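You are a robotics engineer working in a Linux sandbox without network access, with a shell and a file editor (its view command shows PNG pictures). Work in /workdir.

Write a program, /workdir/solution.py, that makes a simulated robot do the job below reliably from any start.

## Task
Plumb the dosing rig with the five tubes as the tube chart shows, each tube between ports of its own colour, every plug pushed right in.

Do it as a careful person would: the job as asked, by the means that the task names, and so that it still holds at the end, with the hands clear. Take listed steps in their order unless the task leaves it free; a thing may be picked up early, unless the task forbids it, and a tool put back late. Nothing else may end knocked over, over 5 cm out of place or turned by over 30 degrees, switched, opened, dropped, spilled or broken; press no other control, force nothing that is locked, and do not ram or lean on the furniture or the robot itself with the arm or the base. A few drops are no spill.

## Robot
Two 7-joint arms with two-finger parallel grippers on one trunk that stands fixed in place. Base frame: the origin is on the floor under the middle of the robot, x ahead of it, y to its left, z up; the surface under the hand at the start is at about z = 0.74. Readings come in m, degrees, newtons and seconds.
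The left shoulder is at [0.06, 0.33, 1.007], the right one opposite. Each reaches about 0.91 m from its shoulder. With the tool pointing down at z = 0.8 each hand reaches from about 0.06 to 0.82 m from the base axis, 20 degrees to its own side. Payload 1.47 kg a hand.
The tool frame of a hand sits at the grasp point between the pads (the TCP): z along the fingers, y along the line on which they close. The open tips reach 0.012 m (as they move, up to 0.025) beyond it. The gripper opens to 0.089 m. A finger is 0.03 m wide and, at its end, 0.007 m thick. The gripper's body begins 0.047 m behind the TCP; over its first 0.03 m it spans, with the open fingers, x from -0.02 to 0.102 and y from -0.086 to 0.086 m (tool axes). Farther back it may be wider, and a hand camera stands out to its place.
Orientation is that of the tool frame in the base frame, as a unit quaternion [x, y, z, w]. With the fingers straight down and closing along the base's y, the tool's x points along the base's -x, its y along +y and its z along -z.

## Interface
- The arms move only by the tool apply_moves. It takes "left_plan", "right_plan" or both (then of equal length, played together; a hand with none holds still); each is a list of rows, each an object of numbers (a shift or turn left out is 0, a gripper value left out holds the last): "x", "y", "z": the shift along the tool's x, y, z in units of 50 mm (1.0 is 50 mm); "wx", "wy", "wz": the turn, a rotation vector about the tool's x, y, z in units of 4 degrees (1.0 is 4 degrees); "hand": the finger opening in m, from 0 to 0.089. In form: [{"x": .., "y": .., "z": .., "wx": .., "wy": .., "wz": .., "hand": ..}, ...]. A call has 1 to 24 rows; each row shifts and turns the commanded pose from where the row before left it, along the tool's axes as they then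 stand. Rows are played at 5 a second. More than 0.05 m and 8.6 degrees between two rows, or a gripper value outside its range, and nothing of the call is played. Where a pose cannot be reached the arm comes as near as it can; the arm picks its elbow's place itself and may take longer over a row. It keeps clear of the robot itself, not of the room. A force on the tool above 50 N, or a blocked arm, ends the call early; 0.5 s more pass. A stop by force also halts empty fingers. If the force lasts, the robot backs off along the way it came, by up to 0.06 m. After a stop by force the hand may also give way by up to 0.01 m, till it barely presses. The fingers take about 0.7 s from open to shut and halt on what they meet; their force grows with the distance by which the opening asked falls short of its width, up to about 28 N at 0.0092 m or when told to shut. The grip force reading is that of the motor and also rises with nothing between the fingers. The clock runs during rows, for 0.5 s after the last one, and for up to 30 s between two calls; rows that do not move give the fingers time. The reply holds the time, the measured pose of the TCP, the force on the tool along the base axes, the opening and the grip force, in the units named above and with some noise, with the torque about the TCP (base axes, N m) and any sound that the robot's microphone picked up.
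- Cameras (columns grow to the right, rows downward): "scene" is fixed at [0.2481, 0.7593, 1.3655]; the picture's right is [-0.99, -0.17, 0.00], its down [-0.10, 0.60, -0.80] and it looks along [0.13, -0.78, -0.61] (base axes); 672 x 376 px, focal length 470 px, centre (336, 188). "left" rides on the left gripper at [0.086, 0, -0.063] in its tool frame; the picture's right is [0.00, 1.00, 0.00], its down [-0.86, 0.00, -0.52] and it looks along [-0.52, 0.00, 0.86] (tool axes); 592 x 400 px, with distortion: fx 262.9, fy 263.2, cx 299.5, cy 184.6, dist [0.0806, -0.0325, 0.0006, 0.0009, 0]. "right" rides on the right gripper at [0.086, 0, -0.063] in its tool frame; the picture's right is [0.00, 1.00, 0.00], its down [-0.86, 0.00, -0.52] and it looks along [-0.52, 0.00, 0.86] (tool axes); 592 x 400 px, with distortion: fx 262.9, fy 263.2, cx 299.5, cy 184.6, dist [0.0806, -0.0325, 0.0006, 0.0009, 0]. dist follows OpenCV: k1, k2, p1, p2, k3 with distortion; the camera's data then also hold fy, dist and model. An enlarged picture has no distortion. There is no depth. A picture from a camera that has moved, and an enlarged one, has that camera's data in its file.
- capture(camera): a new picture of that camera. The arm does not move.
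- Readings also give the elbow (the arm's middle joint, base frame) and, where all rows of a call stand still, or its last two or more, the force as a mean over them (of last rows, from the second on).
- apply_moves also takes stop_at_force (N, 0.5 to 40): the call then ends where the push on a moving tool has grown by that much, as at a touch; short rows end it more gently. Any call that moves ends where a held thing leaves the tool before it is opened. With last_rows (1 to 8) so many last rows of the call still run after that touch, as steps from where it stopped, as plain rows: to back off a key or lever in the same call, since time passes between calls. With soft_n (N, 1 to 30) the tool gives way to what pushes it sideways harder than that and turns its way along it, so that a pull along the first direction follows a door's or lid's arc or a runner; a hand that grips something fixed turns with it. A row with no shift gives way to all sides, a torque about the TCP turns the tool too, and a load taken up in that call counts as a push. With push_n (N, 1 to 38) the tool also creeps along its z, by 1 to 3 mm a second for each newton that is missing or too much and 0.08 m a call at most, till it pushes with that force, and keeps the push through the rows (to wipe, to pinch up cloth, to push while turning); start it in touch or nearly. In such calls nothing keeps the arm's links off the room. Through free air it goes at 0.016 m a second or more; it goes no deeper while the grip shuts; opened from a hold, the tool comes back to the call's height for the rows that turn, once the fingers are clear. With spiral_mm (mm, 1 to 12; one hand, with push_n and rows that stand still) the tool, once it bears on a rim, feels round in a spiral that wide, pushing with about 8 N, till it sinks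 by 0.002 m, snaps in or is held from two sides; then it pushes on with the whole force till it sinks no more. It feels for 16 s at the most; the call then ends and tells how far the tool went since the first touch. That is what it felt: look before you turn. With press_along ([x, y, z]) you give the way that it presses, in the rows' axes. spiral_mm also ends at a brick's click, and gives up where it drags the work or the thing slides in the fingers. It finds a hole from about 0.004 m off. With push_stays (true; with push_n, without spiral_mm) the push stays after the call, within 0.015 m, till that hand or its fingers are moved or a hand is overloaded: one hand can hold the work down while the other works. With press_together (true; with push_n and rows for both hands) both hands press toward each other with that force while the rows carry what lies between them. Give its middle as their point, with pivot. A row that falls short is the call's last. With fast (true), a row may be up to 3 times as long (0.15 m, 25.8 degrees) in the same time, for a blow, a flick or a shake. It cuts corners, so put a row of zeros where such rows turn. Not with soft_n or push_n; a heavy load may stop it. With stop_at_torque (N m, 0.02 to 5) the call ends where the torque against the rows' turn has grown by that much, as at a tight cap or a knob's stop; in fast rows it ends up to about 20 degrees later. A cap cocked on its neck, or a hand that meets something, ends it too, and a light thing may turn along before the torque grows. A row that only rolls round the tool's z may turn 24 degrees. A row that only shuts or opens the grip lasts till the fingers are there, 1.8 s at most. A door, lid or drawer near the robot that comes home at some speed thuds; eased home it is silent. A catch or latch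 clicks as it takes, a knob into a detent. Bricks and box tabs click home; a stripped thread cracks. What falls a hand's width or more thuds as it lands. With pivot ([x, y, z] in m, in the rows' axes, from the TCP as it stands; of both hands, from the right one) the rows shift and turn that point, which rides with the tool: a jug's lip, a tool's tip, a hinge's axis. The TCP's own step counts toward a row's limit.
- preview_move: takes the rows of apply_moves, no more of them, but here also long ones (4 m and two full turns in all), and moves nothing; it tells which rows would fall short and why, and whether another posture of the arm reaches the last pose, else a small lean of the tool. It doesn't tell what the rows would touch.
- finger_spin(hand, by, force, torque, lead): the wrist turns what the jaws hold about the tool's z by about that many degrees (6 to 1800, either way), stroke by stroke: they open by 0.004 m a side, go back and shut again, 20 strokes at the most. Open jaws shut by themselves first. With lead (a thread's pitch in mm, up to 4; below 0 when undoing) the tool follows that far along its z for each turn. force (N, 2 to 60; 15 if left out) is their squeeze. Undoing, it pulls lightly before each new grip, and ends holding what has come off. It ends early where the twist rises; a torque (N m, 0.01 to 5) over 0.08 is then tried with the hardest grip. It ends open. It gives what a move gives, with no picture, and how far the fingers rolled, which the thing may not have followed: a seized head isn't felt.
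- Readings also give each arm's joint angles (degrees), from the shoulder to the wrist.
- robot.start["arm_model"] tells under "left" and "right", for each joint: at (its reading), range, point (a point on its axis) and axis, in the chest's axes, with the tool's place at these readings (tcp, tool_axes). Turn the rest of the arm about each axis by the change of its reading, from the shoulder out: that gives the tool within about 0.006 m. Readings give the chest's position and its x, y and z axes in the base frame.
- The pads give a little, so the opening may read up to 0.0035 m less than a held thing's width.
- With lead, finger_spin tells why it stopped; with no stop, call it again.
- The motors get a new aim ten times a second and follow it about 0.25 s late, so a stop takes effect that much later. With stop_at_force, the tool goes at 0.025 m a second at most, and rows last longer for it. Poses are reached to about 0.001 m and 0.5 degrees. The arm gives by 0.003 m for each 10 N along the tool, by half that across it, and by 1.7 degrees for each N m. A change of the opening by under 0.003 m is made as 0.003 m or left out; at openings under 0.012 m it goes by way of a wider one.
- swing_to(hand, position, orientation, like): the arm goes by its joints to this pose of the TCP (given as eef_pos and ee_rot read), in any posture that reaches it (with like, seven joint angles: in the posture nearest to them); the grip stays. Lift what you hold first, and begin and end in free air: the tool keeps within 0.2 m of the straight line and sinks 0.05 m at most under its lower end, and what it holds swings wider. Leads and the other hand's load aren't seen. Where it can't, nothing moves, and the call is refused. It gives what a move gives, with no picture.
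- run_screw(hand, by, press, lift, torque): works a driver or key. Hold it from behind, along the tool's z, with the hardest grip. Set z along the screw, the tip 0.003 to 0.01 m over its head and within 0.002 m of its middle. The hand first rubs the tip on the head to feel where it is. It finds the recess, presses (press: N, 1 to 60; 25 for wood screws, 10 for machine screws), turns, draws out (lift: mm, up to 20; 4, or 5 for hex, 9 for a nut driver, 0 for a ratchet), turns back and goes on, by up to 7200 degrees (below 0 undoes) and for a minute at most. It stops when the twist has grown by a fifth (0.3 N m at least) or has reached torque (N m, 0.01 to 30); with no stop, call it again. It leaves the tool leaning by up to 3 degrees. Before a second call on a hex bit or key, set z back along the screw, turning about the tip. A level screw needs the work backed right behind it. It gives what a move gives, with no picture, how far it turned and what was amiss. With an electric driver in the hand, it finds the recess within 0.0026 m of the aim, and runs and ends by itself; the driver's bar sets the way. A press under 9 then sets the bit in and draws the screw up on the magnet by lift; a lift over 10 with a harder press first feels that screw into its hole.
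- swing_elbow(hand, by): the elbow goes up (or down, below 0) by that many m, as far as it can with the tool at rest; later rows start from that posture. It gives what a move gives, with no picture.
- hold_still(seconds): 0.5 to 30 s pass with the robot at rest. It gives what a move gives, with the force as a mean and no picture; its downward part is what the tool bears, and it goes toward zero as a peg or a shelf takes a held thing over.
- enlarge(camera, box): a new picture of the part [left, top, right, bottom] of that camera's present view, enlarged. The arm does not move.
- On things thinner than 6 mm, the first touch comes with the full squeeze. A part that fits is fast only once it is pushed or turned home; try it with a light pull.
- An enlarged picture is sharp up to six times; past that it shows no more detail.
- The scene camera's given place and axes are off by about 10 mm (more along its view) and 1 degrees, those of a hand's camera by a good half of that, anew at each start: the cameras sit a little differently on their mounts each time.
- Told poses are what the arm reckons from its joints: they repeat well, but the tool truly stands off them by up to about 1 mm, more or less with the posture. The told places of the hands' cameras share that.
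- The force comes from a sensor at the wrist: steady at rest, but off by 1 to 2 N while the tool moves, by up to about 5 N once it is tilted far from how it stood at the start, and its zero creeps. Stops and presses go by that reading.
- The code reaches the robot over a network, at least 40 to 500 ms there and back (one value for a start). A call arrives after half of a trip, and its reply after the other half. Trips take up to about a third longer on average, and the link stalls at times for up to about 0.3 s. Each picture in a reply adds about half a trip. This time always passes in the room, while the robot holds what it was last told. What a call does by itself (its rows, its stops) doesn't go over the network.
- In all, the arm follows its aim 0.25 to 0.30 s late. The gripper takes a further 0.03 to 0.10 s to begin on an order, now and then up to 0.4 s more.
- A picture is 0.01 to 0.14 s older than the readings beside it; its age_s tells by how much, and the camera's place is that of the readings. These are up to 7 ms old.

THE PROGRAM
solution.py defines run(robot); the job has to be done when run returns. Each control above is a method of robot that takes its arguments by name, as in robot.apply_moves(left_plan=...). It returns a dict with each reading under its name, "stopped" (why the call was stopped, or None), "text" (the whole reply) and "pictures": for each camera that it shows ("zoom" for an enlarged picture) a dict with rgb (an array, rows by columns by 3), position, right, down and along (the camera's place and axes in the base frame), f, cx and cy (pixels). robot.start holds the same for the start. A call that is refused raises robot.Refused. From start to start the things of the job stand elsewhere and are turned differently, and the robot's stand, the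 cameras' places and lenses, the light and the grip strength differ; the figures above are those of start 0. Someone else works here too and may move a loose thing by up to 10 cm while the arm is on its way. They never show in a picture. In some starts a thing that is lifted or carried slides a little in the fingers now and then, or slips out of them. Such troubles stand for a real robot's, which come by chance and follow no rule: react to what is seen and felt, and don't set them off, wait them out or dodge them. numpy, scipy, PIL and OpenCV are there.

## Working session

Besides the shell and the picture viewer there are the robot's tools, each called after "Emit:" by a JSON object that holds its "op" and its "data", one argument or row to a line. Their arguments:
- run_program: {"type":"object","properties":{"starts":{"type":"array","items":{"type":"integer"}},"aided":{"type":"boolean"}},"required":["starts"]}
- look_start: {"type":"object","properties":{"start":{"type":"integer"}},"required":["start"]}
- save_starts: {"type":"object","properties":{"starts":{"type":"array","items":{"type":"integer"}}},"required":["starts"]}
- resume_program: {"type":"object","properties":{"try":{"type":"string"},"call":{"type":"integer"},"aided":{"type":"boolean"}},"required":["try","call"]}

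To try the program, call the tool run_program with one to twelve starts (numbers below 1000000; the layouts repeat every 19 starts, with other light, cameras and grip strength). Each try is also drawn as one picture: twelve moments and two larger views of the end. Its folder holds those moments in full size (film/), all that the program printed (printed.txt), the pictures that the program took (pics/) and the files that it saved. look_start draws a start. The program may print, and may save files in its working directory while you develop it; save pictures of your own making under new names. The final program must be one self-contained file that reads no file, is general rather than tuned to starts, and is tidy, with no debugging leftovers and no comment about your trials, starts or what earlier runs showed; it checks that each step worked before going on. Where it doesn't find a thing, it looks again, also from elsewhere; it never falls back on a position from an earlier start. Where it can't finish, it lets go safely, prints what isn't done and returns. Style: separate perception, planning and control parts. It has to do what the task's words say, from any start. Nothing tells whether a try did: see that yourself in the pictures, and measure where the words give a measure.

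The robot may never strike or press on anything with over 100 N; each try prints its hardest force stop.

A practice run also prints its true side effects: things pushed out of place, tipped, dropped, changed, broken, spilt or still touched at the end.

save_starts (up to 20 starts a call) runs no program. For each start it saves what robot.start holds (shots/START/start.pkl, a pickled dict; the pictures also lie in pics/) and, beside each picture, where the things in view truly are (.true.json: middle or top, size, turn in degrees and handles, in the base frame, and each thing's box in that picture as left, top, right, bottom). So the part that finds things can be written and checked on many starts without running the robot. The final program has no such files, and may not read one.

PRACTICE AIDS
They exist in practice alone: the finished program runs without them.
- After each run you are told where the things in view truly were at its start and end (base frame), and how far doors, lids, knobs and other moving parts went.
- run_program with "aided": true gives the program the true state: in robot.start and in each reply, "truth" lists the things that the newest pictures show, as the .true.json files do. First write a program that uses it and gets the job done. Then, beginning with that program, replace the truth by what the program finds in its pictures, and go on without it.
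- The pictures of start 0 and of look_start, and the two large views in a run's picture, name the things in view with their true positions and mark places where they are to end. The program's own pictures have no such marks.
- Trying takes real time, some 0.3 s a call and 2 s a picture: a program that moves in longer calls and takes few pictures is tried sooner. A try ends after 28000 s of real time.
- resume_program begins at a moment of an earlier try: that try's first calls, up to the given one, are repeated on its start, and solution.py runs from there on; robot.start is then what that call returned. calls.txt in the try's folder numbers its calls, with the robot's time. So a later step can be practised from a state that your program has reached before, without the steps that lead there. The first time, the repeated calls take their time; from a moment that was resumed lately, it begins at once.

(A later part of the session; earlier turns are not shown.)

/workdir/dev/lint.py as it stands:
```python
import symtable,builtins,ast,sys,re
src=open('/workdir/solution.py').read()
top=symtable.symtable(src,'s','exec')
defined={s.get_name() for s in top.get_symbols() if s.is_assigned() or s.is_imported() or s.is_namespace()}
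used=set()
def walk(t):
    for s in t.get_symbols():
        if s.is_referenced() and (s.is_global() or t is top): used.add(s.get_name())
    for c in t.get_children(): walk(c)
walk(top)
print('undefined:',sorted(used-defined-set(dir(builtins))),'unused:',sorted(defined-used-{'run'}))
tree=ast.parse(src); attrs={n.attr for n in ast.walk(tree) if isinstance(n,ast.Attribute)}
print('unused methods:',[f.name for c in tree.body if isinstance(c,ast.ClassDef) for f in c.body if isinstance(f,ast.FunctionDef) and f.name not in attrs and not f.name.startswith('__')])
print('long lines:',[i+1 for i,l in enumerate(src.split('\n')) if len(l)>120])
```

View /workdir/pics/m.png

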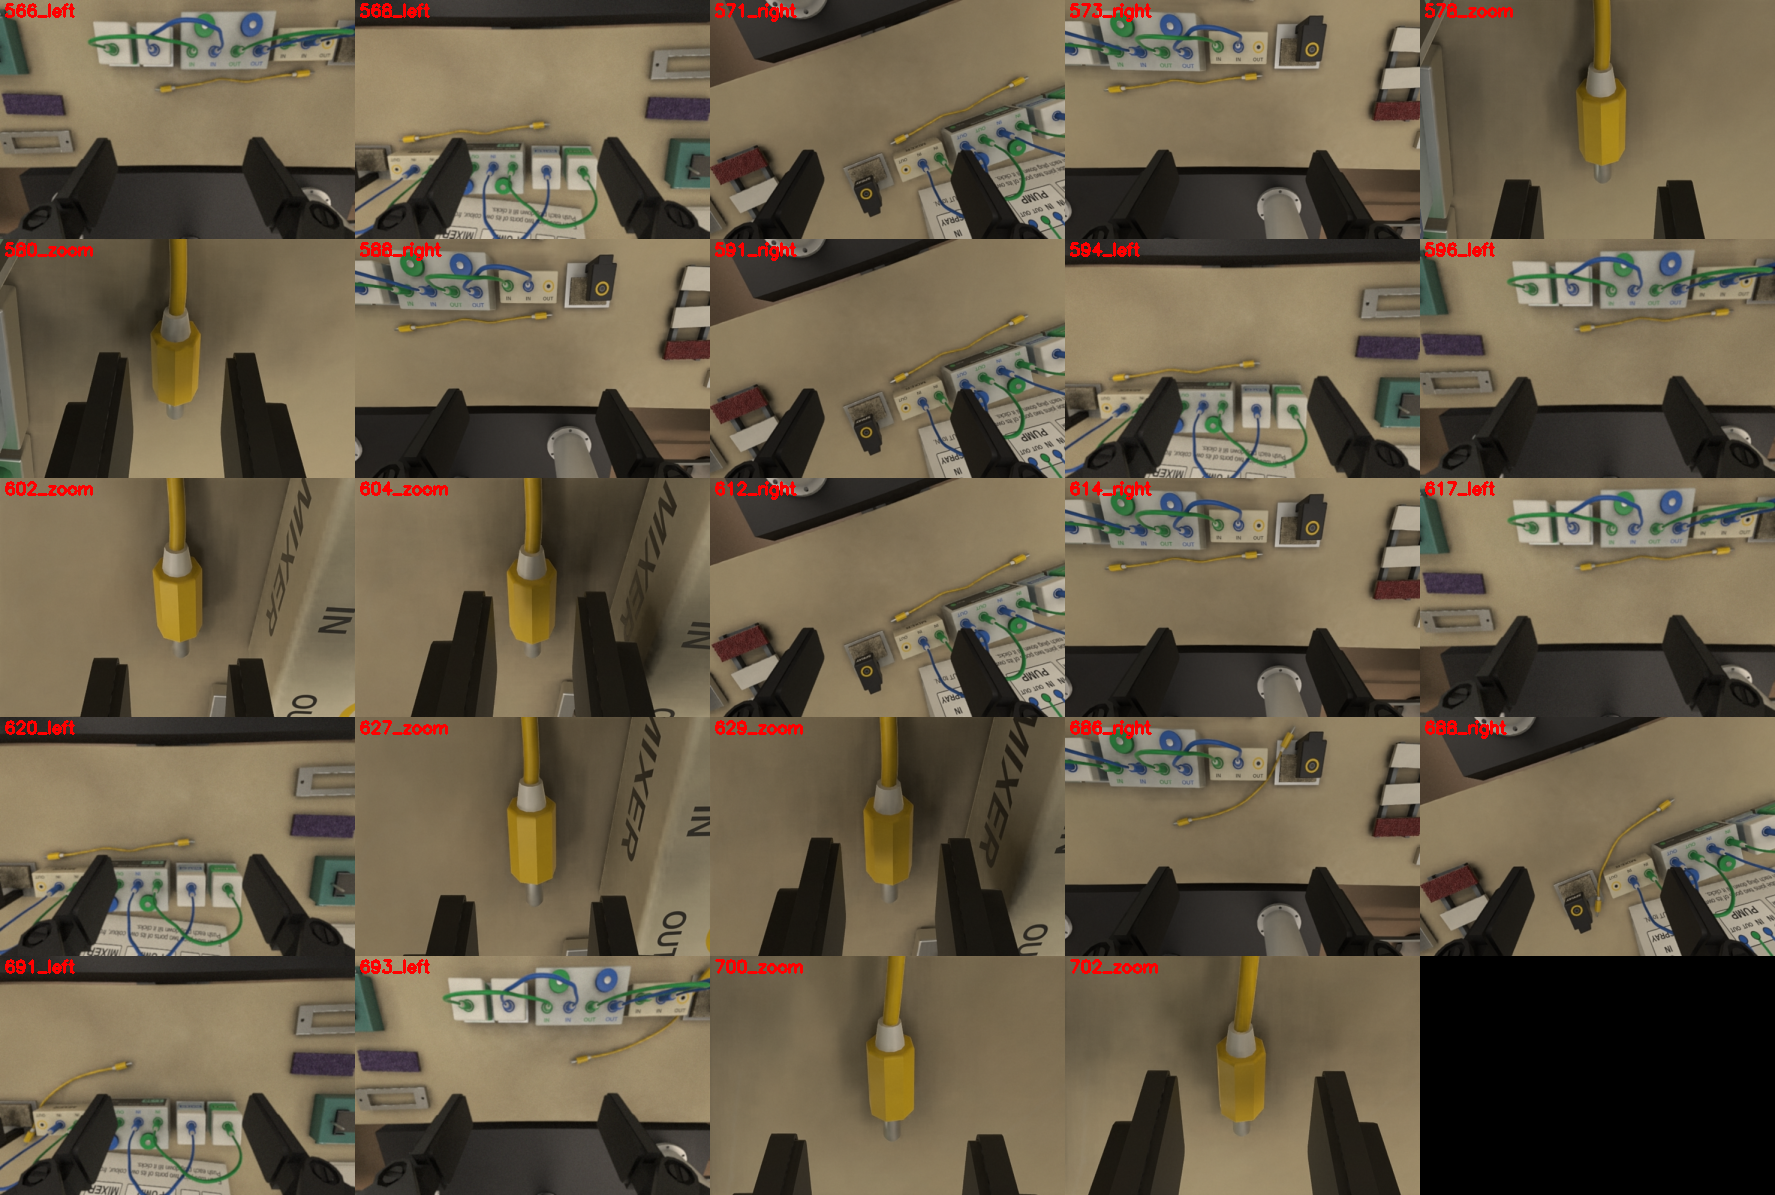

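```bash
cd /workdir; cat build.sh; ls dev | tr '\n' ' '; echo; cat dev/spy.py 2>/dev/null | head -80; ./build.sh dev/notes.py
```

```text
#!/bin/bash
cd /workdir
python3 - <<'P'
parts=['p0','p1','p1b','p1c','p2','p2b','p3','p3b','p4']
open('dev/core.py','w').write('\n\n\n'.join(open(f'src/{p}.py').read().strip('\n') for p in parts)+'\n')
P
if [ "$1" = final ]; then cp dev/core.py solution.py; else cat dev/core.py $1 src/dbg.py > solution.py; fi
python3 -m py_compile solution.py && wc -l solution.py
python3 dev/lint.py
aid.py base.py c1.pkl c10.pkl c14.pkl c18.pkl c3.pkl c5.pkl c7.pkl c9.pkl cam.py core.py core36.py core_old.py e1.py e2.py e20.py e3.py e4.py e5.py e6.py e7.py e8.py e_res.py held.pkl kin.py ld.py lib.py lint.py loose.pkl m_left_0.png m_left_1.png m_left_2.png m_left_3.png m_right_0.png m_right_1.png m_right_2.png m_right_3.png m_scene_0.png m_scene_1.png m_scene_2.png m_scene_3.png mkheld.py mkloose.py mkres.py mkstates.py mont.py mp.py notes.py o0.txt o1.txt pics.py rigs.pkl shots.py sm.py st.py states23.pkl states24.pkl states24b.pkl t1.py t10.py t11.py t12.py t13.py t14.py t15.py t16.py t17.py t18.py t19.py t2.py t20.py t21.py t22.py t23.py t24.py t25.py t3.py t30.py t31.py t32.py t33.py t34.py t35.py t4.py t40.py t41.py t42.py t43.py t44.py t45.py t46.py t5.py t50.py t51.py t52.py t53.py t54.py t55.py t56.py t57.py t58.py t59.py t6.py t60.py t61.py t62.py t63.py t64.py t65.py t66.py t67.py t68.py t69.py t7.py t70.py t71.py t72.py t73.py t74.py t75.py t76.py t8.py t9.py tr.py up.py v.png v1.png x.py 
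2384 solution.py
undefined: [] unused: ['traceback']
unused methods: []
long lines: [2310, 2311, 2315, 2318, 2321, 2348, 2349, 2352, 2353, 2354, 2368, 2369]
```

```bash
cd /workdir; cat src/p2.py
```

```text
# ======================================================================================
# Planning
# ======================================================================================

ARMS_APART = 0.215                                      # the robot keeps its arms' lines this far apart
REACHED = 0.001                                         # a pose that is missed by less counts as reached
PARKED = np.radians([-90, -5, 0, 110, 0, 105, 0])
MAST = np.array([[-0.085, 0.0, 0.74], [-0.085, 0.0, 1.9]])


def camera_pose(eye, target, picture_down):
    """Tool pose that puts the hand's camera at `eye`, looking at `target`."""
    along = unit(np.asarray(target) - eye)
    right = unit(np.cross(picture_down, along))
    axes = np.array([right, np.cross(along, right), along]).T @ CAMERA_AXES.T
    return eye - axes @ CAMERA_PLACE, axes


class Arm:
    """Kinematics of one arm. Joint vectors come in stacks of shape (n, 7)."""

    BALL_RADII = np.array([0.07, 0.07, 0.065, 0.065, 0.07, 0.06, 0.06, 0.07, 0.075, 0.07,
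                           0.05, 0.047, 0.062, 0.068, 0.04, 0.035])
    HOUSINGS = np.array([0.0] * 4 + [0.025] * 6 + [0.01] + [0.0] * 5)       # motors that stick out of the balls
    FIRST_WRIST_BALL = 9

    def __init__(self, start, hand):
        model = start["arm_model"][hand]
        chest, origin = np.array(start["chest axes"]).T, np.array(start["chest position"])
        self.zero = np.radians(model["at"])
        self.limits = np.radians(model["range"])
        self.points = np.array(model["point"]) @ chest.T + origin
        self.axes = unit(np.array(model["axis"]) @ chest.T)
        self.tcp = chest @ model["tcp"] + origin
        self.tool = Rotation.from_matrix(chest @ np.array(model["tool_axes"]).T).as_matrix()
        self.cross = np.cross(np.eye(3), self.axes[:, None])
        self.easy = self.limits + np.radians([[30, -30]])
        self.easy[:4] = np.radians([(-90, 90), (-42, 70), (-70, 70), (55, 150)])

    def frames(self, q):
        """TCP, tool axes, and each joint's point and axis."""
        rotation, shift = np.tile(np.eye(3), (len(q), 1, 1)), np.zeros((len(q), 3))
        points, axes = [], []
        for point, axis, cross, angle in zip(self.points, self.axes, self.cross, (q - self.zero).T):
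            points.append(rotation @ point + shift)
            axes.append(rotation @ axis)
            angle = angle[:, None, None]
            rotation = rotation @ (np.eye(3) + np.sin(angle) * cross + (1 - np.cos(angle)) * (cross @ cross))
            shift = points[-1] - rotation @ point
        return rotation @ self.tcp + shift, rotation @ self.tool, np.stack(points, 1), np.stack(axes, 1)

    def strain(self, q):
        """How awkward postures are, and the gradient of that."""
        over = (q - np.clip(q, self.easy[:, 0], self.easy[:, 1])) / 0.35
        pull = np.array([0.05, 0.03, 0.3, 0.0, 0.02, 0.0, 0.0])
        straight = 0.7 * np.exp(-(q[:, 5] / 0.35) ** 2)
        gradient = 2 * over / 0.35 + 2 * pull * q
        gradient[:, 5] -= 2 * straight * q[:, 5] / 0.35 ** 2
        return (over ** 2 + pull * q ** 2).sum(1) + straight, gradient

    def solve(self, position, axes, seed, steps=12, ease=0.0, loose=np.zeros((1, 3))):
        """Postures near the seeds for tool poses, and by how much they miss them.

        A turn about the axes `loose` is left free. With `ease` the arm uses its freedom to seek comfort.
        """
        q = np.array(seed, float)
        low, high = self.limits[:, 0] + 0.06, self.limits[:, 1] - 0.06
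        weight = 0.25 * (np.eye(3) - loose[:, :, None] * loose[:, None])
        for step in range(steps + 1):
            tcp, tool, points, joints = self.frames(q)
            error = np.c_[position - tcp, (turn_of(axes @ tool.transpose(0, 2, 1))[:, None] @ weight)[:, 0]]
            if step == steps:
                break
            jacobian = np.concatenate([np.cross(joints, tcp[:, None] - points), joints @ weight], 2)
            jacobian *= ((q > low) & (q < high))[:, :, None]
            inverse = jacobian @ np.linalg.inv(jacobian.transpose(0, 2, 1) @ jacobian + 5e-5 * np.eye(6))
            change = np.einsum("nij,nj->ni", inverse, error)
            if ease and step < steps - 2:
                wish = -ease * self.strain(q)[1]
                wish -= np.einsum("nij,nkj,nk->ni", inverse, jacobian, wish)
                change += wish / np.maximum(np.abs(wish).max(1, keepdims=True) / 0.08, 1.0)
            change /= np.maximum(np.abs(change).max(1, keepdims=True) / 0.4, 1.0)
            q = np.clip(q + change, low, high)
        return q, np.linalg.norm(error, axis=1)

    def bones(self, q):
        """The arm as a line: foot, shoulder, elbow, wrist, flange and TCP."""
        tcp, _, points, _ = self.frames(q)
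        return np.stack([points[:, 0] - 0.27 * UP, *(points[:, k] for k in (0, 3, 4, 6)), tcp], 1)

    def balls(self, q):
        """Centres of the balls that stand for the arm, from the base to the fingers."""
        tcp, tool, points, axes = self.frames(q)
        shoulder, upper, elbow, wrist = points[:, 0], points[:, 2], points[:, 3], points[:, 4]
        forearm = axes[:, 4] * np.sign(np.sum(axes[:, 4] * (wrist - elbow), 1, keepdims=True))
        links = [shoulder - 0.15 * UP, shoulder, 0.65 * shoulder + 0.35 * upper,
                 0.3 * shoulder + 0.7 * upper, elbow]
        links += [wrist - back * forearm for back in (0.30, 0.22, 0.14, 0.07, 0.0)]
        hand = [(0, 0, -0.255), (0, 0, -0.17), (0, 0, -0.105), (0, 0, -0.055), (0, 0, -0.005),
                (0.096, 0, -0.072)]
        return np.stack(links + [tcp + tool @ np.array(p) for p in hand], 1)


def segment_distance(points, ends):
    """Distance of points (..., 3) to each of some segments (n, 2, 3)."""
    start, span = ends[:, 0], ends[:, 1] - ends[:, 0]
    offset = points[..., None, :] - start
    along = np.clip((offset * span).sum(-1) / np.maximum((span * span).sum(-1), 1e-12), 0, 1)
    return np.linalg.norm(offset - along[..., None] * span, axis=-1)


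class Room:
    """What an arm has to keep clear of."""

    def __init__(self, arms):
        self.arms = arms
        self.rig = None
        self.gaps = {}                          # for each filled port, how far its plug stands out
        self.plugs = []
        self.tubes = np.zeros((0, 3))           # points along the tubes

    def show(self, plugs):
        self.plugs = plugs
        self.tubes = np.vstack([np.zeros((0, 3))] + [plug.tube for k, plug in enumerate(plugs)
                                                     if plug.tube is not None and plug.partner not in plugs[:k]])

    def without(self, plug):
        """The room with a plug's whole tube taken away."""
        room = Room(self.arms)
        room.rig, room.gaps = self.rig, self.gaps
        room.show([other for other in self.plugs if other not in (plug, plug.partner)])
        return room

    def bodies(self, but):
        """The plugs, but for some, as segments."""
        return np.array([MAST] + [plug.at([COLLAR_END + 0.004, SPIGOT_END - 0.006])
                                  for plug in self.plugs if plug not in but])

    def standing(self, but):
        """The plugs in the ports, but for one port, as segments that take in the tube's stiff start."""
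        return np.array([MAST] + [plug.at([COLLAR_END - 0.01, BODY_HALF]) for plug in self.plugs
                                  if plug.port not in (None, but)])

    def solid_distance(self, points):
        """Distance of points to the bench and the rig."""
        if self.rig is None:
            return points[..., 2] - TABLE_Z - 0.11 - 0.2 * (points[..., 0] > 0.64)
        return np.minimum(points[..., 2] - TABLE_Z, self.rig.distance(points))

    def arm_clearance(self, hand, q, other_q):
        """Least gap between the links and the room, the mast, the arm's base or the other arm."""
        arm = self.arms[hand]
        balls, radii, wrist = arm.balls(q), Arm.BALL_RADII, Arm.FIRST_WRIST_BALL
        gaps = [self.solid_distance(balls[:, 4:wrist + 3]) - (radii + Arm.HOUSINGS)[4:wrist + 3],
                segment_distance(balls[:, 2:], MAST[None])[..., 0] - radii[2:] - 0.04]
        own = np.linalg.norm(balls[:, wrist:, None] - balls[:, None, :4], axis=-1) - radii[wrist:, None] - radii[:4]
        bones = arm.bones(q)
        middles = np.concatenate([bones[:, 2:], (bones[:, 2:-1] + bones[:, 3:]) / 2], 1)
        other = self.arms[other_hand(hand)].bones(other_q[None])[0]
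        gaps += [own.reshape(len(q), -1),
                 segment_distance(middles, np.stack([other[:-1], other[1:]], 1)).min(2) - ARMS_APART]
        return np.concatenate(gaps, 1).min(1)

    def hand_clearance(self, hand, q, opening):
        """Least gap, less a margin, between a hand and the bench, the rig or the tubes."""
        arm = self.arms[hand]
        tcp, tool = arm.frames(q)[:2]
        skin = tcp[:, None] + hand_outline(opening)[::5] @ tool.transpose(0, 2, 1)
        gap = self.solid_distance(skin).min(1) - 0.015
        if self.gaps:
            gap = np.minimum(gap, self.rig.distance(skin, ARCHES).min(1))
        raised = self.tubes[self.tubes[:, 2] > TABLE_Z + 0.03]
        if len(raised):
            reach = np.linalg.norm(arm.balls(q)[:, -6:, None] - raised, axis=-1).min(2)
            gap = np.minimum(gap, (reach - Arm.BALL_RADII[-6:]).min(1))
        return gap

    def free_clearance(self, hand, q, other_q, opening):
        return np.minimum(self.arm_clearance(hand, q, other_q), self.hand_clearance(hand, q, opening))


def other_hand(hand):
    return HANDS[1 - HANDS.index(hand)]


def is_parked(q):
    return np.abs(q - PARKED)[:6].max() < 0.3


SEEDS = np.radians([(j1, 10, j3, 120, j5, 65, j7) for j1, j3 in ((10, 0), (60, 0), (60, -40), (10, 40))
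                    for j5 in (0, -100, 100) for j7 in (-140, -50, 50, 140)])


def plan_posture(room, hand, poses, q_now, other_q, opening):
    """The most comfortable free posture for one of some (position, axes, cost), or None."""
    arm, seeds = room.arms[hand], np.vstack([q_now, SEEDS])
    positions, axes, cost = (np.repeat(np.array(part), len(seeds), axis=0) for part in zip(*poses))
    q, miss = arm.solve(positions, axes, np.tile(seeds, (len(poses), 1)), steps=36, ease=0.3)
    gap = room.free_clearance(hand, q, other_q, opening)
    cost = cost + arm.strain(q)[0] + 0.08 * np.abs(q - q_now).sum(1) + 30 * np.clip(0.03 - gap, 0, None)
    cost[(miss > REACHED) | (gap < 0.0)] = np.inf
    return q[np.argmin(cost)] if np.isfinite(cost.min()) else None


def in_free_air(room, hand, q, other_q, opening):
    """The posture itself, or one with the hand lifted and drawn back if it is down among things."""
    arm = room.arms[hand]
    tcp, tool = arm.frames(q[None])[:2]
    shifts = np.array([(-back, 0.0, up) for back in (0.0, 0.03, 0.07) for up in (0.05, 0.10, 0.16)])
    found, miss = arm.solve(tcp + shifts, tool, np.tile(q, (len(shifts), 1)), 10, 0.1)
    options = np.vstack([q, found])
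    worth = (np.minimum(room.free_clearance(hand, options, other_q, opening), 0.03)
             - np.r_[0.0, 0.005 + 0.04 * np.linalg.norm(shifts, axis=1) + miss]
             - 0.004 * np.abs(options - q).max(1))
    return options[np.argmax(worth)]


def plan_escape(room, hand, q, other_q, opening, wanted):
    """A tool pose close by that brings a cramped arm nearer to a wanted clearance, or None."""
    arm = room.arms[hand]
    tcp, tool = arm.frames(q[None])[:2]
    steps = np.vstack([np.zeros(6), np.eye(6), -np.eye(6)]) * np.repeat([0.025, 0.12], 3)
    positions, axes = tcp + steps[:, :3], turn(steps[:, 3:]) @ tool
    options, miss = arm.solve(positions, axes, np.tile(q, (len(steps), 1)), 10)
    gap, hand_gap = room.arm_clearance(hand, options, other_q), room.hand_clearance(hand, options, opening)
    allowed = (miss < REACHED) & (hand_gap > min(hand_gap[0], 0.0) - 0.006)
    k = np.argmax(np.where(allowed, gap - 0.002 * steps.any(1), -np.inf))
    return (positions[k], axes[k]) if k and gap[0] < wanted else None


def plan_route(room, hand, q_from, q_to, other_q, opening):
    """Postures to swing through so that the arm stays clear, or None."""
    leave, arrive = (in_free_air(room, hand, q, other_q, opening) for q in (q_from, q_to))
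    vias = plan_crossing(room, hand, leave, arrive, other_q, opening)
    if vias is None:
        return None
    route = [q_from, leave, *vias, arrive, q_to]
    return [q for last, q in zip(route, route[1:]) if not np.array_equal(last, q)]


def plan_crossing(room, hand, q_from, q_to, other_q, opening, hops=6):
    """The postures, if any, by which to go between two in free air. None if there is no way.

    If no single posture on the way will do, the more awkward end first hops to an easier posture.
    """
    def gaps(starts, ends, count):
        share = np.linspace(0, 1, count)[:, None, None]
        q = (starts * (1 - share) + ends * share).reshape(-1, 7)
        return room.free_clearance(hand, q, other_q, opening).reshape(count, -1).min(0)

    needed = min(0.01, room.free_clearance(hand, np.array([q_from, q_to]), other_q, opening).min() - 0.003)
    if gaps(q_from, q_to, 24)[0] >= needed:
        return []
    arm, random = room.arms[hand], np.random.default_rng(6 - hops)
    for spread in (0.2, 0.35, 0.5, 0.8):
        share = random.uniform(0.05, 0.95, (60, 1))
        vias = q_from * (1 - share) + q_to * share + random.normal(0, spread, (60, 7))
        vias[:, 1] -= spread
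        vias = np.clip(vias, arm.easy[:, 0] - 0.2, arm.easy[:, 1] + 0.2)
        vias = vias[room.free_clearance(hand, vias, other_q, opening) > 0.02]
        length = np.linalg.norm(vias - q_from, axis=1) + np.linalg.norm(vias - q_to, axis=1)
        for via in vias[np.argsort(length)][:25]:
            if gaps(np.array([q_from, via]), np.array([via, q_to]), 20).min() >= needed:
                return [via]
    way = 1 if arm.strain(q_from[None])[0] > arm.strain(q_to[None])[0] else -1
    awkward, easy = (q_from, q_to)[::way]
    near = awkward + random.normal(0, 1, (300, 7)) * random.uniform(0.1, 0.4, (300, 1))
    near = np.clip(near, *(arm.limits.T + [[0.06], [-0.06]]))
    cost = (0.03 * np.linalg.norm(near - easy, axis=1) + 0.01 * np.sqrt(arm.strain(near)[0])
            - np.minimum(room.free_clearance(hand, near, other_q, opening), 0.06))
    for hop in near[np.argsort(cost)][:40 if hops else 0]:
        if gaps(awkward, hop, 10)[0] >= needed:
            rest = plan_crossing(room, hand, hop, easy, other_q, opening, hops - 1)
            return None if rest is None else ([hop] + rest)[::way]
    return None
```

Emit:
{"op": "resume_program", "data": {
  "try": "045_start10000",
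  "call": 516
}}

```text
start 10000: the program crashed; ended at 1195 s after 0 calls; force stops 0; side effects: none; picture: runs/046_start10000/film.png
truly, at the start (base frame, m): green tube middle [0.243, 0.06, 0.743]; green tube plug middle [0.237, 0.217, 0.747], turned -178.0 degrees; green tube plug middle [0.251, -0.097, 0.747], turned 3.0 degrees; blue tube middle [0.276, -0.118, 0.743]; blue tube plug middle [0.278, 0.039, 0.747], turned 175.0 degrees; blue tube plug middle [0.275, -0.275, 0.747], turned 6.0 degrees; green tube middle [0.371, 0.091, 0.743]; green tube plug middle [0.333, 0.243, 0.748], turned -171.0 degrees; green tube plug middle [0.404, -0.063, 0.748], turned 14.0 degrees; blue tube middle [0.352, -0.112, 0.743]; blue tube plug middle [0.349, 0.045, 0.747], turned 177.0 degrees; blue tube plug middle [0.356, -0.269, 0.747], turned 6.0 degrees; yellow tube middle [0.418, -0.089, 0.743]; yellow tube plug middle [0.4, 0.067, 0.747], turned -177.0 degrees; yellow tube plug middle [0.433, -0.245, 0.747], turned 9.0 degrees; white felt pad middle [0.43, -0.58, 0.755], turned -87.0 degrees
truly, at the end (base frame, m): green tube middle [0.477, 0.09, 0.889]; green tube plug middle [0.48, 0.155, 0.816], turned 68.0 degrees; green tube plug middle [0.478, 0.008, 0.806], turned -145.0 degrees; blue tube middle [0.488, -0.178, 0.884]; blue tube plug middle [0.478, -0.118, 0.806], turned -42.0 degrees; blue tube plug middle [0.492, -0.215, 0.795], turned 155.0 degrees; green tube middle [0.462, 0.036, 0.859]; green tube plug middle [0.495, 0.116, 0.814], turned -13.0 degrees; green tube plug middle [0.4, 0.011, 0.762], turned 142.0 degrees; blue tube middle [0.49, 0.022, 0.894]; blue tube plug middle [0.48, 0.08, 0.816], turned -9.0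 degrees; blue tube plug middle [0.478, -0.034, 0.806], turned -152.0 degrees; yellow tube middle [0.418, -0.089, 0.743]; yellow tube plug middle [0.399, 0.067, 0.748], turned 179.0 degrees; yellow tube plug middle [0.433, -0.245, 0.748], turned 12.0 degrees; tube chart middle [0.698, -0.046, 0.873], turned -96.0 degrees
calls 0 wall 0 cpu 2
Traceback (most recent call last):
  File "solution.py", line 2381, in run
    try: _run(SPY)
         ~~~~^^^^^
  File "solution.py", line 2289, in run
    hands = Hands(robot)
  File "solution.py", line 1683, in __init__
    self.gains = {hand: colour_gains(self.view(hand, robot.start["pictures"][hand])) for hand in HANDS}
                                                     ~~~~~~~~~~~~~~~~~~~~~~~^^^^^^
KeyError: 'left'
```

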